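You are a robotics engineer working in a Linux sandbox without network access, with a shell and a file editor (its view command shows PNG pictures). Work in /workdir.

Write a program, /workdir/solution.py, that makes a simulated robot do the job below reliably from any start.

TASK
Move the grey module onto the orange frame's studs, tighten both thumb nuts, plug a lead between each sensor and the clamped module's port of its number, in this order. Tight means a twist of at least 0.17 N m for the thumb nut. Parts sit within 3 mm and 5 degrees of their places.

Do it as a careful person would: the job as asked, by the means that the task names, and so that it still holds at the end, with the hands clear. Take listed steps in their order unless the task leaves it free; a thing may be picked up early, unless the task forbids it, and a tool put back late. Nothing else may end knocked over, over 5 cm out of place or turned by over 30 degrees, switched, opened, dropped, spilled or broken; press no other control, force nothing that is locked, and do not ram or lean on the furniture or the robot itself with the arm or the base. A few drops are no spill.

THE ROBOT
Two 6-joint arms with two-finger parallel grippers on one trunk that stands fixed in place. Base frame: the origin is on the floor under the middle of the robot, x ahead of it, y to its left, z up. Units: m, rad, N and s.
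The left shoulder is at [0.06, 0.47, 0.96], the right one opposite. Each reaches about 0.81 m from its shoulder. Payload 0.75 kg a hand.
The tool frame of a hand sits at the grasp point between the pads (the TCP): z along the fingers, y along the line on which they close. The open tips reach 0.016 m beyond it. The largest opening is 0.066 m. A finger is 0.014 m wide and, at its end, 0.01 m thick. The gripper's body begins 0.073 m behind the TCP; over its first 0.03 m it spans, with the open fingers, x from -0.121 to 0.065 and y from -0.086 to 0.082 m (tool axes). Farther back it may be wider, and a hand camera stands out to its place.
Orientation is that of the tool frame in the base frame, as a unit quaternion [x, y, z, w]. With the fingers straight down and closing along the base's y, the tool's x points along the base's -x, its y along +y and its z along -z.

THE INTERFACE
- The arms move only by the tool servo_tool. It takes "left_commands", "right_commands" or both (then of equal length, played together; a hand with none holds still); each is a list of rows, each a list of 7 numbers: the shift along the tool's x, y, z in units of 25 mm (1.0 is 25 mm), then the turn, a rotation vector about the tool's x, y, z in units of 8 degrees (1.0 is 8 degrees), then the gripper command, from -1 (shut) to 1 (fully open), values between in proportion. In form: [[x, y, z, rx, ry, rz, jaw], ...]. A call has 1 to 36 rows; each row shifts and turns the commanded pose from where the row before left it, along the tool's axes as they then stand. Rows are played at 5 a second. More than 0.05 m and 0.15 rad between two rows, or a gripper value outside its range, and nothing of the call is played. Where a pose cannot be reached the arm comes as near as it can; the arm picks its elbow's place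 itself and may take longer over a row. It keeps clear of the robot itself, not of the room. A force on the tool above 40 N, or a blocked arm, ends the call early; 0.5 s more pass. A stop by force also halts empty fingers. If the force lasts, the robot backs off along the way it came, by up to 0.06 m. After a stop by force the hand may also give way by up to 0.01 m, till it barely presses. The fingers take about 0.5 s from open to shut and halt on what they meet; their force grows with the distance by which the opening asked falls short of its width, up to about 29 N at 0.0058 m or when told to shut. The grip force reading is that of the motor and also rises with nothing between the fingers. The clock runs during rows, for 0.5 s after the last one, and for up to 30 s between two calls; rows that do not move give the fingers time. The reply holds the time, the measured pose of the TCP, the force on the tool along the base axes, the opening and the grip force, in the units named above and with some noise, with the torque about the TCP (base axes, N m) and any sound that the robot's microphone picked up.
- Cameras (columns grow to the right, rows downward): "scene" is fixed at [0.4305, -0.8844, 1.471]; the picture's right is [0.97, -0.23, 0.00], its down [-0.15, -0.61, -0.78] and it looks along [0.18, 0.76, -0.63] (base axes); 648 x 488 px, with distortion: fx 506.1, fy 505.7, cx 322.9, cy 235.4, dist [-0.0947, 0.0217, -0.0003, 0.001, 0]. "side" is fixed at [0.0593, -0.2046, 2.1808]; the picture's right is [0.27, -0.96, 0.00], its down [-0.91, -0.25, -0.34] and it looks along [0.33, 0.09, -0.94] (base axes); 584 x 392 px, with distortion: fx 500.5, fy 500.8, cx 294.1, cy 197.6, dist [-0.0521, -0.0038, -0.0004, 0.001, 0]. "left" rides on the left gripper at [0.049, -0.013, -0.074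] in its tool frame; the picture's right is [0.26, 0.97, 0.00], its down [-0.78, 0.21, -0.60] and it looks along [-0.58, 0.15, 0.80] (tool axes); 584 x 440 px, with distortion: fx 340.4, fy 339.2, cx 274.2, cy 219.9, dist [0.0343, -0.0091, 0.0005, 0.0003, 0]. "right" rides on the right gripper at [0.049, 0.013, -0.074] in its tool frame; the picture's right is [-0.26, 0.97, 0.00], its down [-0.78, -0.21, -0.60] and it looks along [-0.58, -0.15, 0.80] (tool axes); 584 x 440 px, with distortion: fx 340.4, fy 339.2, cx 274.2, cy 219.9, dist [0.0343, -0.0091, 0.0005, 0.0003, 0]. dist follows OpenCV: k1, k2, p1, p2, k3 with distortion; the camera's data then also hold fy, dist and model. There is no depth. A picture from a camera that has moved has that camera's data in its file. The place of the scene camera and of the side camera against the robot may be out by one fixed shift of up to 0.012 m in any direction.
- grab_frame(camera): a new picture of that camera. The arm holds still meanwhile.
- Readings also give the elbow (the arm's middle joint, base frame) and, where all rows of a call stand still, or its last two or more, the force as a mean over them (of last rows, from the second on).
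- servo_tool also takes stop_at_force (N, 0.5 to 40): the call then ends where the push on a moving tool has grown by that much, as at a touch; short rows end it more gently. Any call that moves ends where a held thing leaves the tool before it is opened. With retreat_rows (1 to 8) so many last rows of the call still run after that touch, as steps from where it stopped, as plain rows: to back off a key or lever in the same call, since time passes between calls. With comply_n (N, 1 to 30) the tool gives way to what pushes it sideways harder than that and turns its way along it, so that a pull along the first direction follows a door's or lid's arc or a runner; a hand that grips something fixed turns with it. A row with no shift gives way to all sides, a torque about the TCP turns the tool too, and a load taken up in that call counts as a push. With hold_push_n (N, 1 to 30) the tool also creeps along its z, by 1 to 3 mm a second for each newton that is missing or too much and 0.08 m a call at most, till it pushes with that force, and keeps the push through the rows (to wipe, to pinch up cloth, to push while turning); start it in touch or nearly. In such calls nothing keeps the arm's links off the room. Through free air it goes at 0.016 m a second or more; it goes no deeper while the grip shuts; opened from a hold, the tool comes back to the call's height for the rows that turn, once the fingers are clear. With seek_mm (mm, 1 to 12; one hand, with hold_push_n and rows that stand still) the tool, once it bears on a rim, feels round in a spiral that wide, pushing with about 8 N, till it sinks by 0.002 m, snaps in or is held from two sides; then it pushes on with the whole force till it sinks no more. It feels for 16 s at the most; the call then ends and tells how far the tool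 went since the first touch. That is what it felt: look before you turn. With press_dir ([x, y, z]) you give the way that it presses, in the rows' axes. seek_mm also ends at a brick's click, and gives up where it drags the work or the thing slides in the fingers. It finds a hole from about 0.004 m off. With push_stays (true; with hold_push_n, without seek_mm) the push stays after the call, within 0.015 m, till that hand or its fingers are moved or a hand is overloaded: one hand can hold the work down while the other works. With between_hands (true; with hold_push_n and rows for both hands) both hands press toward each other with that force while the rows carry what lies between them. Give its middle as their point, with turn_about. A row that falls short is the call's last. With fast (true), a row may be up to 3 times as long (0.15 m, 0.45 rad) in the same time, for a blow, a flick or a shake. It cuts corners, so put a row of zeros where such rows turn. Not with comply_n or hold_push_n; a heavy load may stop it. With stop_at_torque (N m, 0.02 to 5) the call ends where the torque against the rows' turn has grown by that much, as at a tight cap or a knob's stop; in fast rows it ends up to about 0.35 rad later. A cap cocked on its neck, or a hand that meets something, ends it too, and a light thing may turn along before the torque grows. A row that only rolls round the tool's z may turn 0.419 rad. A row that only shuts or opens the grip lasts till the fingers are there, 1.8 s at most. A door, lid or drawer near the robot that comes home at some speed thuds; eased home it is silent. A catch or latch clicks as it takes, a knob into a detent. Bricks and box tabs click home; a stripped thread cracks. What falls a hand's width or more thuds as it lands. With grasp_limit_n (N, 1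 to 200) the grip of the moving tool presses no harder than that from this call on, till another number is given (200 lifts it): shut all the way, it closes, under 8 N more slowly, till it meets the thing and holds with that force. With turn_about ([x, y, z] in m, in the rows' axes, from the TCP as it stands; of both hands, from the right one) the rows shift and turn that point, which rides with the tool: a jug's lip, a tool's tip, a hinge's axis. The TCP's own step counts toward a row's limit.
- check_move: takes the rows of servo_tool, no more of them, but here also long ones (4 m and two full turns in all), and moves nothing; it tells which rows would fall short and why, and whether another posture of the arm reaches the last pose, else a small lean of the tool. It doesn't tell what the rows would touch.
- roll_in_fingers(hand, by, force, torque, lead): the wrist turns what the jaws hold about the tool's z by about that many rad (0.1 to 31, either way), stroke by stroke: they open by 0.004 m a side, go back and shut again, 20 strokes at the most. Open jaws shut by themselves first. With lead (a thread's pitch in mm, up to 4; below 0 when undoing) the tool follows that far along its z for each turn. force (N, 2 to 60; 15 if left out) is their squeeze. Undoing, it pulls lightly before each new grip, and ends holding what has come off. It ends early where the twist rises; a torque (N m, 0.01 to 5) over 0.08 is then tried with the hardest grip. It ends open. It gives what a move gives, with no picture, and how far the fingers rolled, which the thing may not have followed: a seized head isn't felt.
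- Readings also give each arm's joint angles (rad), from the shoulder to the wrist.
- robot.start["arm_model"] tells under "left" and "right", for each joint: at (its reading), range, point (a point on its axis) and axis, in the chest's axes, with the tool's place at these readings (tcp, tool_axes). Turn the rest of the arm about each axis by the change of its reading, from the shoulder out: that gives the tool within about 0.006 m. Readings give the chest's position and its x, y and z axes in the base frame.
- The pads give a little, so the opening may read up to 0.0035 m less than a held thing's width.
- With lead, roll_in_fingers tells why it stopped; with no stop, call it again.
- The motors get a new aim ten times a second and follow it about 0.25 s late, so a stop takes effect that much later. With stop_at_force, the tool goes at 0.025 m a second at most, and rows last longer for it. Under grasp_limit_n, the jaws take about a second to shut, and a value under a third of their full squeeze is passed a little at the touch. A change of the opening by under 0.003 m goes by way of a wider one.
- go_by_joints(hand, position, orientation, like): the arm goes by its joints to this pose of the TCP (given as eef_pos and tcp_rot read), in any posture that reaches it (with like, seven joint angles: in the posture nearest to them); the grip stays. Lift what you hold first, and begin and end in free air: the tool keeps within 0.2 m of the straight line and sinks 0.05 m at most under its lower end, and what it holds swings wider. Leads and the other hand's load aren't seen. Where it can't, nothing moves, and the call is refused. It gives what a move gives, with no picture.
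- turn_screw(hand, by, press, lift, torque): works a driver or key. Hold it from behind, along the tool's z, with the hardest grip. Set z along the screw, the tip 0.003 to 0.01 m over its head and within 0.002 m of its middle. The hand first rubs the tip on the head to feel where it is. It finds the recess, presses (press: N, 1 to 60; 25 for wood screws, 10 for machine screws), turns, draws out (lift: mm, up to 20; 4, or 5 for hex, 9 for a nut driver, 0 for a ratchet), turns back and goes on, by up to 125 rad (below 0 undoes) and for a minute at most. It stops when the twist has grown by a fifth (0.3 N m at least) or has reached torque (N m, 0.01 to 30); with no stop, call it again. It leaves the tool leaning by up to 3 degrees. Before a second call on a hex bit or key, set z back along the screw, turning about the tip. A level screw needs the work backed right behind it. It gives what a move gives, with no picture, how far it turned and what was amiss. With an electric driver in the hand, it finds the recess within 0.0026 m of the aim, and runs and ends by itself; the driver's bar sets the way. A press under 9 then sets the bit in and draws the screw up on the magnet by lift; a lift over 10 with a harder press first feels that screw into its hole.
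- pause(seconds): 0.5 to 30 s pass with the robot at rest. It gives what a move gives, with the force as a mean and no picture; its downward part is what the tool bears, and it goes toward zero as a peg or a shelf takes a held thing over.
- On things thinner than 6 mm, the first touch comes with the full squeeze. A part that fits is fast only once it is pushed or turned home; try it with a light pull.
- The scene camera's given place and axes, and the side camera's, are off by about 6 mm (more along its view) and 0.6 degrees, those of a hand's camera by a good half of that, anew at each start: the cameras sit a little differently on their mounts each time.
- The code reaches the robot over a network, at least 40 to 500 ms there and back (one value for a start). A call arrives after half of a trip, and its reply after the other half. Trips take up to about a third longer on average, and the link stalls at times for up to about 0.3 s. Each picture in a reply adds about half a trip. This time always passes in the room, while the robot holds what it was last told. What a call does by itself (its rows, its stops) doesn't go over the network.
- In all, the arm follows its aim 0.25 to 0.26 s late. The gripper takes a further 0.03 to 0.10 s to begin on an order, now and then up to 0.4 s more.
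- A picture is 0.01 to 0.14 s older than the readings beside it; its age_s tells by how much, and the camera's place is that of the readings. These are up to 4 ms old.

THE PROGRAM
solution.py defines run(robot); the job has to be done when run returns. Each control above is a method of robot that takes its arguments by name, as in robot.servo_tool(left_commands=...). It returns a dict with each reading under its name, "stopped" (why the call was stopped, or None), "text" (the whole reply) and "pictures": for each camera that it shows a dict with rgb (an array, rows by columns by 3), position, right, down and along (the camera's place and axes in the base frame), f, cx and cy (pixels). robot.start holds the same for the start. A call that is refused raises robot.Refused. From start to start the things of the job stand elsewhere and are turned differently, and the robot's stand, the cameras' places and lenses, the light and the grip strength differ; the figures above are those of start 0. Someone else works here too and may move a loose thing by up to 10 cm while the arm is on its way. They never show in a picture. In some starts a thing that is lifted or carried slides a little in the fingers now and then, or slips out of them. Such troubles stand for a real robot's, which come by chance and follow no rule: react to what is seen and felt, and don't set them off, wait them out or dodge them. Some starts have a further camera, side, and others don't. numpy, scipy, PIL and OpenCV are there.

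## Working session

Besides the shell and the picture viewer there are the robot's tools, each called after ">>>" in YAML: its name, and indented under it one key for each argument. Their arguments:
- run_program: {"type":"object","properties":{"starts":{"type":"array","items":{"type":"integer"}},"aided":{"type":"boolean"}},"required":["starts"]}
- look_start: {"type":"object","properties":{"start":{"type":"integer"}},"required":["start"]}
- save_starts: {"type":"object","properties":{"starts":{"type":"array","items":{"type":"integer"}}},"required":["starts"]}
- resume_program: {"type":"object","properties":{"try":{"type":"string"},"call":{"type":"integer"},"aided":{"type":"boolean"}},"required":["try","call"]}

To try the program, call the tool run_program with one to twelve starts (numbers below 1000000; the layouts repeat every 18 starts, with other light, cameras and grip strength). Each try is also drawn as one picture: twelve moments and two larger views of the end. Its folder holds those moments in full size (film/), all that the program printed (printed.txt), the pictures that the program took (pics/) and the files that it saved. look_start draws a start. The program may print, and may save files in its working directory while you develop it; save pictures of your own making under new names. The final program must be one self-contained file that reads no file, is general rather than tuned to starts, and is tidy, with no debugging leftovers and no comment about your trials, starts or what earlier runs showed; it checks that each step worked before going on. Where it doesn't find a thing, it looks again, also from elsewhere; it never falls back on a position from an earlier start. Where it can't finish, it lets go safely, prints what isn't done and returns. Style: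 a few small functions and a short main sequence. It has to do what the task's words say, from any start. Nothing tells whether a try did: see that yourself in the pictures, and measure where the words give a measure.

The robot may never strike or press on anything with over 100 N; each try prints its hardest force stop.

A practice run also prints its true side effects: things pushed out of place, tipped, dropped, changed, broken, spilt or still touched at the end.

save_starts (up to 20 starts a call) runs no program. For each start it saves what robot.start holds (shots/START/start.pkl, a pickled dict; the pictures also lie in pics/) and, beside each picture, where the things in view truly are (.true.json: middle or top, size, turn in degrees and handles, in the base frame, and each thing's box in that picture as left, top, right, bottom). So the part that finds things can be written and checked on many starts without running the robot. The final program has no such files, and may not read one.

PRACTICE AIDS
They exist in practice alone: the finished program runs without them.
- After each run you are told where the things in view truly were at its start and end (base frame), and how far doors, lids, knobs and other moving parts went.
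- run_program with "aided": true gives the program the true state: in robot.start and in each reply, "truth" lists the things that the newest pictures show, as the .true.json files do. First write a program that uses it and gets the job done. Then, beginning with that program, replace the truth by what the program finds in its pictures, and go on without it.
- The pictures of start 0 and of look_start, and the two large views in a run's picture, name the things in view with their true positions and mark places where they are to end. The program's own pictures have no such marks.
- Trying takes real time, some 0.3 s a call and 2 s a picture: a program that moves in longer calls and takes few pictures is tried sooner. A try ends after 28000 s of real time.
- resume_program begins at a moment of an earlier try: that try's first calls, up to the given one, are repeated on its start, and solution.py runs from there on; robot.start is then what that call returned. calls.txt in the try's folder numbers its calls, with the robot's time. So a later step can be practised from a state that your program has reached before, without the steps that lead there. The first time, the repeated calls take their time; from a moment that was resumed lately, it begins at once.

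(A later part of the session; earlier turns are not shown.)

View /workdir/v/a.png

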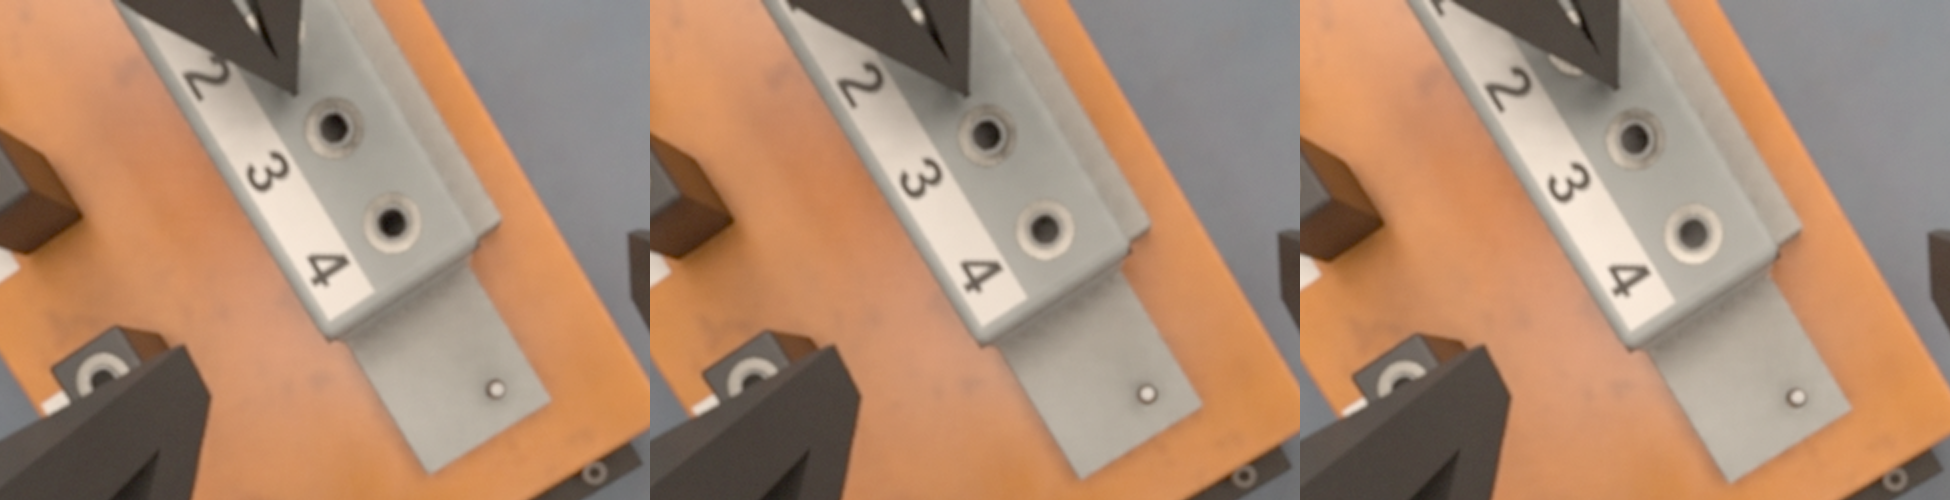

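```bash
cd /workdir; ls; ls runs; wc -l src/*.py
```

```text
__pycache__
ba.py
build.py
dev.py
e1.py
e2.py
e3.py
e4.py
geo_fing.py
geo_frame.py
geo_mod.py
harness.py
kin.py
lib.py
off.py
pics
runs
shots
solution.py
src
start0
t1.py
t2.py
t3.py
t4.py
t5.py
t6.py
t7.py
t8.py
tools.py
v
vis.py
002_start13
003_start0
004_start11
004_start4
004_start5
005_start0
005_start17
006_start0
006_start11
006_start4
007_start11
007_start4
008_start1
008_start2
008_start3
009_start1
009_start4
010_start4
011_start4
012_start4
   97 src/10_math.py
  225 src/20_arm.py
  172 src/30_see.py
  103 src/40_parts.py
  151 src/50_sight.py
   34 src/55_find.py
   62 src/60_job.py
  108 src/62_module.py
  952 total
```

```bash
cd /workdir; cat src/10_math.py src/20_arm.py
```

```text
"""Mounts the module on the frame, tightens both thumb nuts and plugs in the four sensor leads."""
import itertools

import cv2
import numpy as np
from scipy.spatial.transform import Rotation

# ---------------------------------------------------------------- poses (4 x 4 matrices; m, rad)

X, Y, Z = np.eye(3)
DEG, MM = np.pi / 180, 1e-3
inv, norm = np.linalg.inv, np.linalg.norm


class Trouble(Exception):
    """A step did not work; the text says which."""


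def rot(vector):
    return Rotation.from_rotvec(vector).as_matrix()


def rotvec(R):
    return Rotation.from_matrix(R).as_rotvec()


def about(axis, angle):
    """Rotation about base axis 0, 1 or 2; the angle may be an array."""
    R = np.zeros(np.shape(angle) + (3, 3))
    i, j = (axis + 1) % 3, (axis + 2) % 3
    R[..., axis, axis] = 1
    R[..., i, i] = R[..., j, j] = np.cos(angle)
    R[..., j, i] = np.sin(angle)
    R[..., i, j] = -R[..., j, i]
    return R


def pose(R=np.eye(3), p=(0, 0, 0)):
    T = np.eye(4)
    T[:3, :3], T[:3, 3] = R, p
    return T


def flat(x, y, z, yaw=0.):
    return pose(about(2, yaw), (x, y, z))


def shifted(T, shift):
    return pose(T[:3, :3], T[:3, 3] + shift)


def nudged(T, step):
    """T shifted by step[:3] and turned by step[3:] about its own origin."""
    return pose(rot(step[3:]) @ T[:3, :3], T[:3, 3] + step[:3])


def gap(A, B):
    """The step that takes B to A."""
    return np.r_[A[:3, 3] - B[:3, 3], rotvec(A[:3, :3] @ B[:3, :3].T)]


def apply(T, points):
    return np.asarray(points) @ T[:3, :3].T + T[:3, 3]


def unit(v):
    return np.asarray(v, float) / norm(v)


def wrap(angle):
    return (angle + np.pi) % (2 * np.pi) - np.pi


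def heading(v):
    return np.arctan2(v[1], v[0])


def between(a, b):
    return np.arccos(np.clip(unit(a) @ unit(b), -1, 1))


def axes_along(z, toward=X):
    """Axes with this z, and x as near as it can be to `toward`."""
    z = unit(z)
    y = np.cross(z, toward)
    y = unit(y if norm(y) > 1e-6 else np.cross(z, Y))
    return np.c_[np.cross(y, z), y, z]


def leaning(azimuth, tilt, roll=0.):
    """Tool axes with the fingers `tilt` off straight down toward `azimuth`; roll 0 has the camera below."""
    return about(2, azimuth) @ about(1, np.pi - tilt) @ about(2, roll)


def spread(shift, turn):
    """Covariance of a pose from its standard deviations (one or three of each)."""
    return np.diag(np.r_[np.broadcast_to(shift, 3), np.broadcast_to(turn, 3)] ** 2)


# ---------------------------------------------------------------- the arms

SIDE = {'left': 1, 'right': -1}
UPPER_ARM, FOREARM, HAND, CROOK = np.hypot(.3, .06), .3, .1997, np.arctan2(.06, .3)
# The wrist is kept bent one way and the elbow off straight, where rows can be followed.
LOWEST = np.array([-2.9, -1.7, .47, -2.95, .24, -2.95])
HIGHEST = np.array([2.9, 1.215, 2.8, 2.95, 2.12, 2.95])
WIDEST = .066


def chain(shoulder, q):
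    """Elbow, wrist, TCP and tool axes; q may hold many postures."""
    q = np.asarray(q)
    base = about(2, q[..., 0])
    elbow = shoulder + (base @ about(1, q[..., 1] + CROOK))[..., 2] * UPPER_ARM
    R = base @ about(1, q[..., 1] + q[..., 2])
    wrist = elbow + R[..., 2] * FOREARM
    R = R @ about(2, q[..., 3]) @ about(1, q[..., 4]) @ about(2, q[..., 5])
    return elbow, wrist, wrist + R[..., 2] * HAND, R


def solve_joints(shoulder, T):
    """Joint angles for a tool pose, as near as the arm's length allows."""
    w = T[:3, 3] - T[:3, 2] * HAND - shoulder
    bend = np.arccos(np.clip((w @ w - UPPER_ARM ** 2 - FOREARM ** 2) / (2 * UPPER_ARM * FOREARM), -1, 1))
    lift = np.arctan2(norm(w[:2]), w[2]) - np.arctan2(FOREARM * np.sin(bend), UPPER_ARM + FOREARM * np.cos(bend))
    M = (about(2, heading(w)) @ about(1, lift + bend)).T @ T[:3, :3]
    return np.array([heading(w), lift - CROOK, bend + CROOK, np.arctan2(M[1, 2], M[0, 2]),
                     np.arccos(np.clip(M[2, 2], -1, 1)), np.arctan2(M[2, 1], -M[2, 0])])


def slack(q):
    """How far a posture is from the joints' limits."""
    return np.minimum(q - LOWEST, HIGHEST - q).min(-1)


def hand_balls(side, opening):
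    """Balls (x, y, z, radius; tool axes) that cover the fingers, the gripper and its cameras."""
    balls = []
    for s in (1, -1):
        for x, y, z, r in ((2, 4, 10, 6), (1, 6, 0, 8), (5, 8, -13, 9), (-5, 8, -13, 9), (7, 12, -30, 12),
                           (-10, 12, -30, 12), (5, 18, -52, 20), (-10, 18, -52, 20)):
            balls.append((x, s * (opening / 2 / MM + y), z, r))
    balls += [(x, y, -93, 20) for x in (-12, 12) for y in (-66, -33, 0, 33, 66)]
    balls += [(47, y - 13 * side, z, 18) for y in (-12, 12) for z in (-91, -112)]
    balls += [(x, y, z, 24) for x, z in ((-50, -110), (-75, -100), (-97, -97), (-97, -125)) for y in (-10, 10)]
    balls += [(0, 0, z, 45) for z in (-130, -165, -200)]
    return np.array(balls) * MM


class Arm:
    """One arm. Its poses are true ones: the readings corrected by the joints' measured offsets."""

    def __init__(self, robot, hand, room):
        self.robot, self.hand, self.room, self.side = robot, hand, room, SIDE[hand]
        self.shoulder = np.array(robot.start['chest position']) + [.06, .47 * self.side, 0]
        self.offsets, self.lens = np.zeros(6), None
        self.opening, self.load, self.other = WIDEST, np.zeros((0, 4)), None
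        self.note(robot.start)
        self.aim = self.reading - self.friction(self.reading)[0]

    def note(self, reply):
        mirror = np.array([-self.side, 1, 1, -self.side, 1, -self.side])
        self.reading = np.delete(reply[self.hand + '_joint angles'], 2) * mirror
        self.rounding = reply[self.hand + '_eef_pos'] - self.tool_at(self.reading)[:3, 3]
        self.width = reply[self.hand + '_gripper_width']
        self.force = np.array(reply[self.hand + '_force'])

    def tool_at(self, q):
        return pose(*chain(self.shoulder, q)[:1:-1])

    def joints_for(self, T):
        return solve_joints(self.shoulder, T)

    @property
    def joints(self):
        return self.reading + self.offsets

    @property
    def pose(self):
        return shifted(self.tool_at(self.joints), self.rounding)

    def friction(self, q):
        """How far each joint sags under its aim, and half the band in which it sticks."""
        reach = norm((self.tool_at(q)[:3, 3] - self.shoulder)[:2])
        return (np.array([0, 2.71 * reach - .23, .46, 0, .2, 0]) * DEG,
                np.array([.27, 1.2 * reach, .45, .15, .15, .27]) * DEG)

    # -- keeping clear

    def balls(self, q, opening=None):
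        """Centres and radii of the balls that cover the arm and its load in these postures."""
        elbow, wrist, tcp, R = chain(self.shoulder, np.atleast_2d(q))
        hand = np.vstack([hand_balls(self.side, self.opening if opening is None else opening), self.load])
        links = [elbow + (wrist - elbow) * t for t in np.linspace(0, .85, 6)]
        centres = np.concatenate([tcp[:, None] + hand[:, :3] @ R.swapaxes(1, 2), np.stack(links, 1)], 1)
        return centres, np.r_[hand[:, 3], [.045] * len(links)]

    def clearance(self, q, opening=None, alone=False):
        """Least distance to the things in the room and to the other arm, for each posture."""
        centres, radii = self.balls(q, opening)
        free = (self.room.distance(centres) - radii).min(1)
        if alone:
            return free
        others, sizes = self.other.balls(self.other.joints)
        apart = norm(centres[:, :, None] - others[0], axis=-1) - radii[:, None] - sizes
        return np.minimum(free, apart.min((1, 2)))

    def route(self, goal, margin=.025):
        """Postures that lead to the goal with room to spare, over a stop between if need be."""
        start, rng = self.joints, np.random.default_rng(0)
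        ends = np.minimum(self.clearance([start, goal]) - 2 * MM, margin)

        def passable(a, b):
            qs = np.linspace(a, b, 3 + int(np.abs(b - a).max() / .05))
            away = [norm(self.balls(qs)[0] - self.balls(end)[0], axis=2).max(1) for end in (start, goal)]
            needed = np.minimum(margin, np.minimum(ends[0] + .15 * away[0], ends[1] + .15 * away[1]))
            return (self.clearance(qs) >= needed - 1e-6).all()

        def raised(q, lift, back):
            T = self.tool_at(q)
            return self.joints_for(shifted(T, lift * Z + back * unit((self.shoulder - T[:3, 3]) * [1, 1, 0])))

        options = [[]] + [[raised(start, h, b), raised(goal, h, b)] for h in (.04, .09, .16) for b in (0, .06)]
        options += [[raised(start, *rng.uniform(0, .2, 2)),
                     raised(start + rng.uniform(size=6) * (goal - start), *rng.uniform([.05, 0], [.3, .25])),
                     raised(goal, *rng.uniform(0, .2, 2))] for _ in range(60)]
        for stops in options:
            stops = [start, *(np.clip(q, LOWEST, HIGHEST) for q in stops), goal]
            if all(passable(a, b) for a, b in zip(stops, stops[1:])):
                return stops[1:]
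        raise Trouble('the %s arm finds no free way' % self.hand)

    # -- moving

    def call(self, name, **arguments):
        reply = getattr(self.robot, name)(**arguments)
        self.note(reply)
        self.other.note(reply)
        return reply

    def rows_to(self, aims):
        """Rows that take the commanded pose through these aims (joint angles as read)."""
        rows, jaw = [], float(np.clip(2 * self.opening / WIDEST - 1, -1, 1))
        for aim in aims:
            step = gap(self.tool_at(aim), self.tool_at(self.aim))
            for q in np.linspace(self.aim, aim, 2 + int(max(norm(step[:3]) / .045, norm(step[3:]) / .135)))[1:]:
                D = inv(self.tool_at(self.aim)) @ self.tool_at(q)
                rows.append(np.r_[D[:3, 3] / .025, rotvec(D[:3, :3]) / (8 * DEG), jaw].round(5).tolist())
                self.aim = q
        return rows

    def play(self, aims, **options):
        rows = self.rows_to(aims)
        for first in range(0, len(rows), 36):
            reply = self.call('servo_tool', **{self.hand + '_commands': rows[first:first + 36]}, **options)
            reply['short'] = bool(reply['stopped']) or 'out of reach' in reply['text']
            if reply['short']:
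                self.aim = self.reading
                break
        return reply

    def follow(self, stops, pace=1., free=True, **options):
        """Runs through these postures, with each moving joint aimed past its friction."""
        path = [self.joints]
        for q in stops:
            step, swing = gap(self.tool_at(q), self.tool_at(path[-1])), np.abs(q - path[-1])
            rows = max(norm(step[:3]) / .03, swing[:3].sum() / .08, swing[3:].sum() / .12) / pace
            path += list(np.linspace(path[-1], q, 2 + int(rows))[1:])
        lead, aims = self.aim - self.reading + self.friction(self.reading)[0], []
        for before, q in zip(path, path[1:]):
            sag, band = self.friction(q)
            lead = np.clip(lead * (q != before) + 12 * (q - before), -band, band)
            aims.append(q - self.offsets - sag + lead)
        reply = self.play(aims, **options)
        if free and not reply['short']:
            self.aim = self.reading - self.friction(self.reading)[0] + lead
        return reply

    def grip(self, opening, **options):
        self.opening = opening
        return self.play([self.aim], **options)

    def insist(self, stops, what, **options):
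        reply = self.follow(stops, **options)
        if reply['short']:
            raise Trouble('the %s arm was held up on its way %s' % (self.hand, what))

    def move(self, T, pace=1.):
        """Goes to a pose round whatever is in the way."""
        goal = self.joints_for(T)
        if self.follow(self.route(goal), pace)['short']:
            self.insist(self.route(goal), 'to a pose', pace=pace / 2)

    def straight(self, T, start=None):
        """Postures along the straight line to a pose."""
        start = self.pose if start is None else start
        step = gap(T, start)
        count = 1 + int(max(norm(step[:3]) / .015, norm(step[3:]) / .06))
        return np.array([self.joints_for(nudged(start, step * k / count)) for k in range(1, count + 1)])

    def slide(self, T, pace=.5, **options):
        """Goes straight to a pose."""
        stops = self.straight(T)
        if np.abs(np.diff(np.vstack([self.joints, stops]), axis=0)).max() > .7:
            raise Trouble('the %s wrist cannot follow a straight line' % self.hand)
        return self.follow(stops, pace, **options)

    def settle(self, T, point=(0, 0, 0), within=1.2 * MM, tries=6):
        """Works a point of the tool onto its place; each joint that is near enough is left alone."""
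        for _ in range(tries):
            now = self.pose
            miss, askew = apply(T, point) - apply(now, point), norm(gap(T, now)[3:]) > .8 * DEG
            if norm(miss) < within and not askew:
                break
            step = self.joints_for(T if askew else shifted(now, miss)) - self.joints_for(now)
            if not askew:
                moved = [apply(self.tool_at(self.joints + 1e-4 * e), point) for e in np.eye(6)[:3]]
                J = (np.array(moved) - apply(self.tool_at(self.joints), point)).T / 1e-4
                step[:3], step[3:] = np.linalg.solve(J.T @ J + 1e-3 * np.eye(3), J.T @ miss), 0
                step[:3] *= norm(J, axis=0) * np.abs(step[:3]) > within / 2
            self.follow([self.joints + step])
        return norm(apply(T, point) - apply(self.pose, point))
```

```bash
cd /workdir; cat src/30_see.py src/40_parts.py
```

```text
# ---------------------------------------------------------------- pictures, and fitting a part's edges to them

LIGHT, WARM, ANY = range(3)


class View:
    """A picture, the pose of its camera (T) and the mask of pixels that the fingers leave free."""

    def __init__(self, picture):
        self.rgb = picture['rgb']
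        self.height, self.width = self.rgb.shape[:2]
        self.focal = np.array([picture['f'], picture.get('fy', picture['f'])])
        self.centre = np.array([picture['cx'], picture['cy']])
        self.dist = np.array(picture.get('dist', np.zeros(5)), float)
        R = np.array([picture['right'], picture['down'], picture['along']]).T
        self.T = pose(Rotation.from_matrix(R).as_matrix(), picture['position'])
        self.free = np.ones((self.height, self.width), np.uint8)
        colour = self.rgb.astype(np.float32)
        grey = colour.mean(2)
        self.white = max(np.percentile(grey, 90), 40)
        self.channels = np.dstack([grey, .7 * (colour[..., 0] - colour[..., 2])]) / self.white

    def pixels(self, P):
        """Pixels of points given in the camera's axes."""
        x, y = np.moveaxis(np.clip(P[..., :2] / np.maximum(P[..., 2:], 1e-3), -2, 2), -1, 0)
        r = np.minimum(x * x + y * y, 1.5)
        k1, k2, p1, p2 = self.dist[:4]
        d = 1 + k1 * r + k2 * r * r
        return np.stack([x * d + 2 * p1 * x * y + p2 * (r + 2 * x * x),
                         y * d + p1 * (r + 2 * y * y) + 2 * p2 * x * y], -1) * self.focal + self.centre

    def project(self, points):
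        return self.pixels(apply(inv(self.T), points))

    def rays(self, pixels):
        K = np.array([[self.focal[0], 0, self.centre[0]], [0, self.focal[1], self.centre[1]], [0, 0, 1]])
        m = cv2.undistortPoints(np.asarray(pixels, float).reshape(-1, 1, 2), K, self.dist).reshape(-1, 2)
        return np.c_[m, np.ones(len(m))] @ self.T[:3, :3].T

    def sample(self, image, points):
        """The image's values at a grid of points, and where they are seen."""
        u = self.project(points).astype(np.float32)
        return (cv2.remap(image, u[..., 0], u[..., 1], cv2.INTER_LINEAR),
                cv2.remap(self.free, u[..., 0], u[..., 1], cv2.INTER_NEAREST) > 0)

    def cover(self, points, margin=4):
        """Masks the hull of these points (camera axes)."""
        hull = cv2.convexHull(np.int32(np.clip(self.pixels(points), -2000, 2000)))
        cv2.fillConvexPoly(self.free, hull, 0)
        cv2.polylines(self.free, [hull], True, 0, 2 * margin)


def edge_points(points, along, outward, channel, sign):
    """Rows of point, tangent, outward way, channel, and sign of inside less outside (0: either)."""
    n = len(points)
    return np.c_[points, np.broadcast_to(along, (n, 3)), np.broadcast_to(outward, (n, 3)),
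                 np.full(n, channel), np.full(n, sign)]


def segment(a, b, outward, channel, sign, n):
    a, b = np.asarray(a, float), np.asarray(b, float)
    return edge_points(a + np.outer((np.arange(n) + .5) / n * .9 + .05, b - a), unit(b - a), outward, channel, sign)


def circle(centre, radius, channel, sign, n=16):
    outward = about(2, np.arange(n) * 2 * np.pi / n)[..., 0]
    return edge_points(centre + radius * outward, np.cross(Z, outward), outward, channel, sign)


def arc(z, radius, eye, near, channel, sign, n=16, centre=(0, 0)):
    """The near or the far half of a circle round the z axis."""
    E = circle(np.array([*centre, z]), radius, channel, sign, n)
    facing = ((eye - E[:, :3]) * E[:, 6:9]).sum(1) / norm(eye - E[:, :3], axis=1)
    return E[facing > .1 if near else facing < -.1]


def rectangle(centre, hx, hy, channel, sign, nx=4, ny=4):
    c = np.asarray(centre, float)
    return np.vstack([segment(c + s * a - b, c + s * a + b, s * unit(a), channel, sign, n)
                      for a, b, n in ((hx * X, hy * Y, ny), (hy * Y, hx * X, nx)) for s in (1, -1)])


def outline(low, high, eye, channel, sign, counts, bevel=0., foot=True):
    """The silhouette of a box with rounded edges."""
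    box, E = np.array([low, high], float), [np.zeros((0, 11))]
    for a, sb, sc in itertools.product(range(3), (-1, 1), (-1, 1)):
        b, c = (a + 1) % 3, (a + 2) % 3
        p, corner, outward = box[0].copy(), np.zeros(3), np.zeros(3)
        p[b], p[c], corner[b], corner[c] = box[int(sb > 0), b], box[int(sc > 0), c], sb, sc
        facing = (eye - p) * corner
        if facing[b] * facing[c] < 0 and (foot or a == 2 or p[2] > low[2]):
            outward[b], outward[c] = sb * abs(facing[c]), sc * abs(facing[b])
            p += (unit(outward) - corner) * bevel
            E.append(segment(p, p + np.eye(3)[a] * (box[1, a] - box[0, a]), unit(outward), channel, sign, counts[a]))
    return np.vstack(E)


def flanks(r0, r1, z0, z1, eye, channel, sign, n=4, centre=(0, 0)):
    """The two sides of a cylinder or cone along z."""
    c = np.array([*centre, 0.])
    half = np.arccos(min(1, r0 / max(norm((eye - c)[:2]), 1e-6)))
    return np.vstack([segment(c + o * r0 + z0 * Z, c + o * r1 + z1 * Z, o, channel, sign, n)
                      for o in about(2, heading(eye - c) + np.array([half, -half]))[..., 0]])


def unhidden(E, eye, boxes, inset=1.5 * MM):
    """The edge points that no box hides from the eye."""
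    length = norm(eye - E[:, :3], axis=1)
    way = (eye - E[:, :3]) / length[:, None] + 1e-9
    seen = np.ones(len(E), bool)
    for low, high in boxes:
        a, b = (np.add(low, inset) - E[:, :3]) / way, (np.subtract(high, inset) - E[:, :3]) / way
        enter, leave = np.minimum(a, b).max(1), np.maximum(a, b).min(1)
        seen &= ~((enter < leave) & (leave > 0) & (enter < length))
    return E[seen]


def match_edges(view, C, E, reach):
    """For the model points in view (C: model to camera): point, normal, pixels to the nearest edge, its weight."""
    P = apply(C, E[:, :3])
    u = view.pixels(P)
    seen = (P[:, 2] > .02) & (u > 3).all(1) & (u < [view.width - 4, view.height - 4]).all(1)
    seen[seen] = view.free[u[seen, 1].astype(int), u[seen, 0].astype(int)] > 0
    E, P, u = E[seen], P[seen], u[seen]
    if not len(E):
        return P, u, np.zeros(0), np.zeros(0)
    along, outward = (view.pixels(P + E[:, k:k + 3] @ C[:3, :3].T * MM) - u for k in (3, 6))
    along /= norm(along, axis=1, keepdims=True) + 1e-9
    normal = np.c_[-along[:, 1], along[:, 0]]
    normal *= np.sign((outward * normal).sum(1) + 1e-12)[:, None]
    steps = np.arange(-np.ceil(reach) - 2, np.ceil(reach) + 3)
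    lines = [(u[:, None] + steps[:, None] * normal[:, None] + s * along[:, None]).astype(np.float32)
             for s in (0, -1.2, 1.2)]
    profile = np.mean([cv2.remap(view.channels, g[..., 0], g[..., 1], cv2.INTER_LINEAR,
                                 borderMode=cv2.BORDER_REPLICATE) for g in lines], 0)
    free = cv2.remap(view.free, lines[0][..., 0], lines[0][..., 1], cv2.INTER_NEAREST)[:, 1:-1] > 0
    fall, channel, sign = profile[:, :-2] - profile[:, 2:], E[:, 9:10], E[:, 10:]
    single = np.where(channel == LIGHT, fall[..., 0], fall[..., 1])
    g = np.where(channel == ANY, norm(fall, axis=2), np.where(sign == 0, np.abs(single), single * sign)) * free
    peaks = (g[:, 1:-1] >= g[:, :-2]) & (g[:, 1:-1] > g[:, 2:])
    score = np.sqrt(np.maximum(g[:, 1:-1], 0)) * peaks * np.exp(-.5 * (steps[2:-2] / (.8 * reach)) ** 2)
    k, each = score.argmax(1) + 1, np.arange(len(E))
    a, b, c = g[each, k - 1], g[each, k], g[each, k + 1]
    offset = steps[k + 1] + np.clip(.5 * (a - c) / np.minimum(a - 2 * b + c, -1e-6), -.6, .6)
    return P, normal, offset, np.clip((b - .025) / .08, 0, 1) * (score.max(1) > 0)


class Fit:
    """Pose T of a model fitted to some views, given a guess with its covariance and the search widths in pixels."""

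    def __init__(self, views, model, guess, covariance, reaches=(12, 8, 5, 3, 2, 2), start=None):
        self.T, prior = guess if start is None else start, inv(covariance)
        for reach in reaches:
            J, offset, weight = (np.concatenate(part) for part in zip(*(self.measure(v, model, reach) for v in views)))
            step, scale = np.zeros(6), max(reach / 3, .6)
            for _ in range(4):
                w = weight / (1 + ((offset - J @ step) / scale) ** 2) ** 2 / (2 * scale) ** 2
                self.information = (J.T * w) @ J
                step = np.linalg.solve(self.information + prior, (J.T * w) @ offset - prior @ gap(self.T, guess))
            self.T = nudged(self.T, step)
        self.support = (weight * (np.abs(offset - J @ step) < 1)).sum()
        self.share = self.support / max(len(offset), 1)

    def measure(self, view, model, reach):
        C = inv(view.T) @ self.T
        P, normal, offset, weight = match_edges(view, C, model(inv(C)[:3, 3]), reach)
        g = normal * view.focal
        g = np.c_[g, -(g * P[:, :2]).sum(1) / P[:, 2]] / P[:, 2:]
        R = view.T[:3, :3]
        return np.c_[g @ R.T, np.cross(P - C[:3, 3], g) @ R.T], offset, weight


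# ---------------------------------------------------------------- the parts' shapes

# Frame: origin on the middle of its plate, x from the sensors toward the studs.
PLATE, PLATE_HEIGHT = np.array([.1, .15]), .042
SENSORS = np.array([[-.0562, y, .036] for y in (.114, .038, -.038, -.114)])
SENSOR_LABELS = SENSORS * [0, 1, 0] + [-.0853, 0, 0]
STUDS = np.array([[.051, .108, .012], [.051, -.108, .012]])
FRAME_BLOCKS = [((x - .0137, y - .0137, 0), (x + .0137, y + .0137, z)) for x, y, z in SENSORS]
FRAME_BLOCKS += [((.0717, -.0597, 0), (.0827, .0597, .0117))]
# Module: origin under the middle of its flange; the ports in the order of their numbers.
FLANGE, BODY = np.array([.0258, .122, .003]), ((-.0274, -.0657, .003), (.0274, .0657, .045))
PORTS = np.array([[.0077, y, .046] for y in (.048, .016, -.016, -.048)])
HOLES = np.array([[.0109, .108, .003], [.0109, -.108, .003]])
SEAT = flat(STUDS[0, 0] - HOLES[0, 0], 0, 0)
# Nut: origin under its neck. Plug: origin on its tip, z toward the lead.
NUT_RADIUS, NUT_NECK, NUT_HEIGHT = .012, .008, .02
PLUG = dict(tip=.0045, tip_end=.009, ring=.0075, ring_end=.021, body=.007, body_end=.044, boot=.0035, boot_end=.054)


def frame_edges(eye, fine=True):
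    E = [outline((*-PLATE, -.0117), (*PLATE, 0), eye, WARM, 1, (25, 36, 2), .0015),
         outline(*FRAME_BLOCKS[-1], eye, WARM, -1, (2, 14, 2))]
    for block, socket, label in zip(FRAME_BLOCKS, SENSORS, SENSOR_LABELS):
        E += [outline(*block, eye, LIGHT, -1, (4, 4, 4), .001), rectangle(label, .0111, .0152, WARM, -1)]
        E += [circle(socket, .0088, LIGHT, 1)] * fine
    return unhidden(np.vstack(E), eye, FRAME_BLOCKS)


def module_edges(eye):
    rim = rectangle((0, 0, FLANGE[2]), *FLANGE[:2], ANY, 0, 8, 40)
    E = [outline(*BODY, eye, ANY, 0, (5, 16, 5), .003, foot=False), rim[np.abs(rim[:, 1]) > .075],
         rectangle((-.01535, 0, BODY[1][2]), .00815, .0622, LIGHT, 1, 3, 16)]
    E += [circle(port, .0085, ANY, 0) for port in PORTS] + [circle(port, .0043, LIGHT, -1, 10) for port in PORTS]
    E += [circle(hole, .00335, LIGHT, -1, 10) for hole in HOLES]
    return unhidden(np.vstack(E), eye, [BODY])


def nut_edges(eye):
    top = [circle(NUT_HEIGHT * Z, NUT_RADIUS - .4 * MM, WARM, 1, 28)] * int(eye[2] > NUT_HEIGHT)
    return np.vstack(top + [flanks(NUT_RADIUS, NUT_RADIUS, NUT_NECK, NUT_HEIGHT, eye, ANY, 0, 5),
                            arc(NUT_NECK, NUT_RADIUS, eye, True, ANY, 0, 20)])


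def plug_edges(eye, p=PLUG):
    from_tip = eye[2] < p['tip_end']
    return np.vstack([flanks(p['tip'], p['tip'], .001, p['tip_end'] - .002, eye, ANY, 0, 3),
                      arc(.0003, p['tip'] - .0004, eye, not from_tip, ANY, 0, 12),
                      flanks(p['ring'], p['ring'], p['tip_end'], p['ring_end'], eye, ANY, 0, 6),
                      arc(p['tip_end'], p['ring'], eye, True, ANY, 0), arc(p['ring_end'], p['ring'], eye, True, LIGHT, 0),
                      flanks(p['body'], p['body'], p['ring_end'] + .002, p['body_end'] - .001, eye, LIGHT, -1, 9),
                      flanks(p['boot'], p['boot'] * .8, p['body_end'] + .003, p['boot_end'], eye, LIGHT, -1, 3)])


def finger_edges(width):
    x, z, E = .0027, .0163, []
    for s in (1, -1):
        y = s * width / 2
        E += [segment((x - .0049, y, z), (x + .0049, y, z), Z, LIGHT, -1, 5),
              segment((x - .0049, y, z), (x - .0255, y + s * .0057, -.041), -X, LIGHT, -1, 20),
              segment((x + .0049, y + s * .0025, z), (x + .0145, y + s * .0224, -.031), X + s * Y + Z, LIGHT, -1, 24)[:16]]
    return np.vstack(E)


def finger_hulls(width):
    """Corner points (tool axes) of solids that hide as much of a hand's picture as the fingers do."""
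    wedge = np.array([[-2.2, 0, 16.3], [7.6, 0, 16.3], [7.6, 2.5, 16.3], [-23, 5, -41], [19, 5, -41], [19, 27, -41],
                      [-23, 27, -41], [-40, 8, -70], [-40, 45, -70]])
    root = np.array([[x, y, z] for x in (-24, 21) for y in (8, 50) for z in (-30, -62)])
    return [(hull * MM + [0, width / 2, 0]) * [1, s, 1] for hull in (wedge, root) for s in (1, -1)]


# ---------------------------------------------------------------- the room


class Room:
    """What is known of the things on the table, as boxes to keep clear of."""

    def __init__(self):
        self.frame, self.boxes, self.depth = None, {}, .62

    @property
    def table(self):
        return .88 if self.frame is None else self.frame[2, 3] - PLATE_HEIGHT

    def put(self, name, T, low, high):
        self.boxes[name] = (inv(T), np.add(high, low) / 2, np.subtract(high, low) / 2)

    def set_frame(self, T):
        self.frame = T
        self.put('plate', T, (*-PLATE, -PLATE_HEIGHT), (*PLATE, 0))
        for k, block in enumerate(FRAME_BLOCKS):
            self.put(('block', k), T, *block)

    def distance(self, points):
        """Beyond `depth` stand things that lean back from the work; they count as a sloping wall."""
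        height = points[..., 2] - self.table
        least = np.minimum(height, self.depth + .45 * height - points[..., 0])
        for T, centre, half in self.boxes.values():
            out = np.abs(apply(T, points) - centre) - half
            least = np.minimum(least, norm(np.maximum(out, 0), axis=-1) + np.minimum(out.max(-1), 0))
        return least
```

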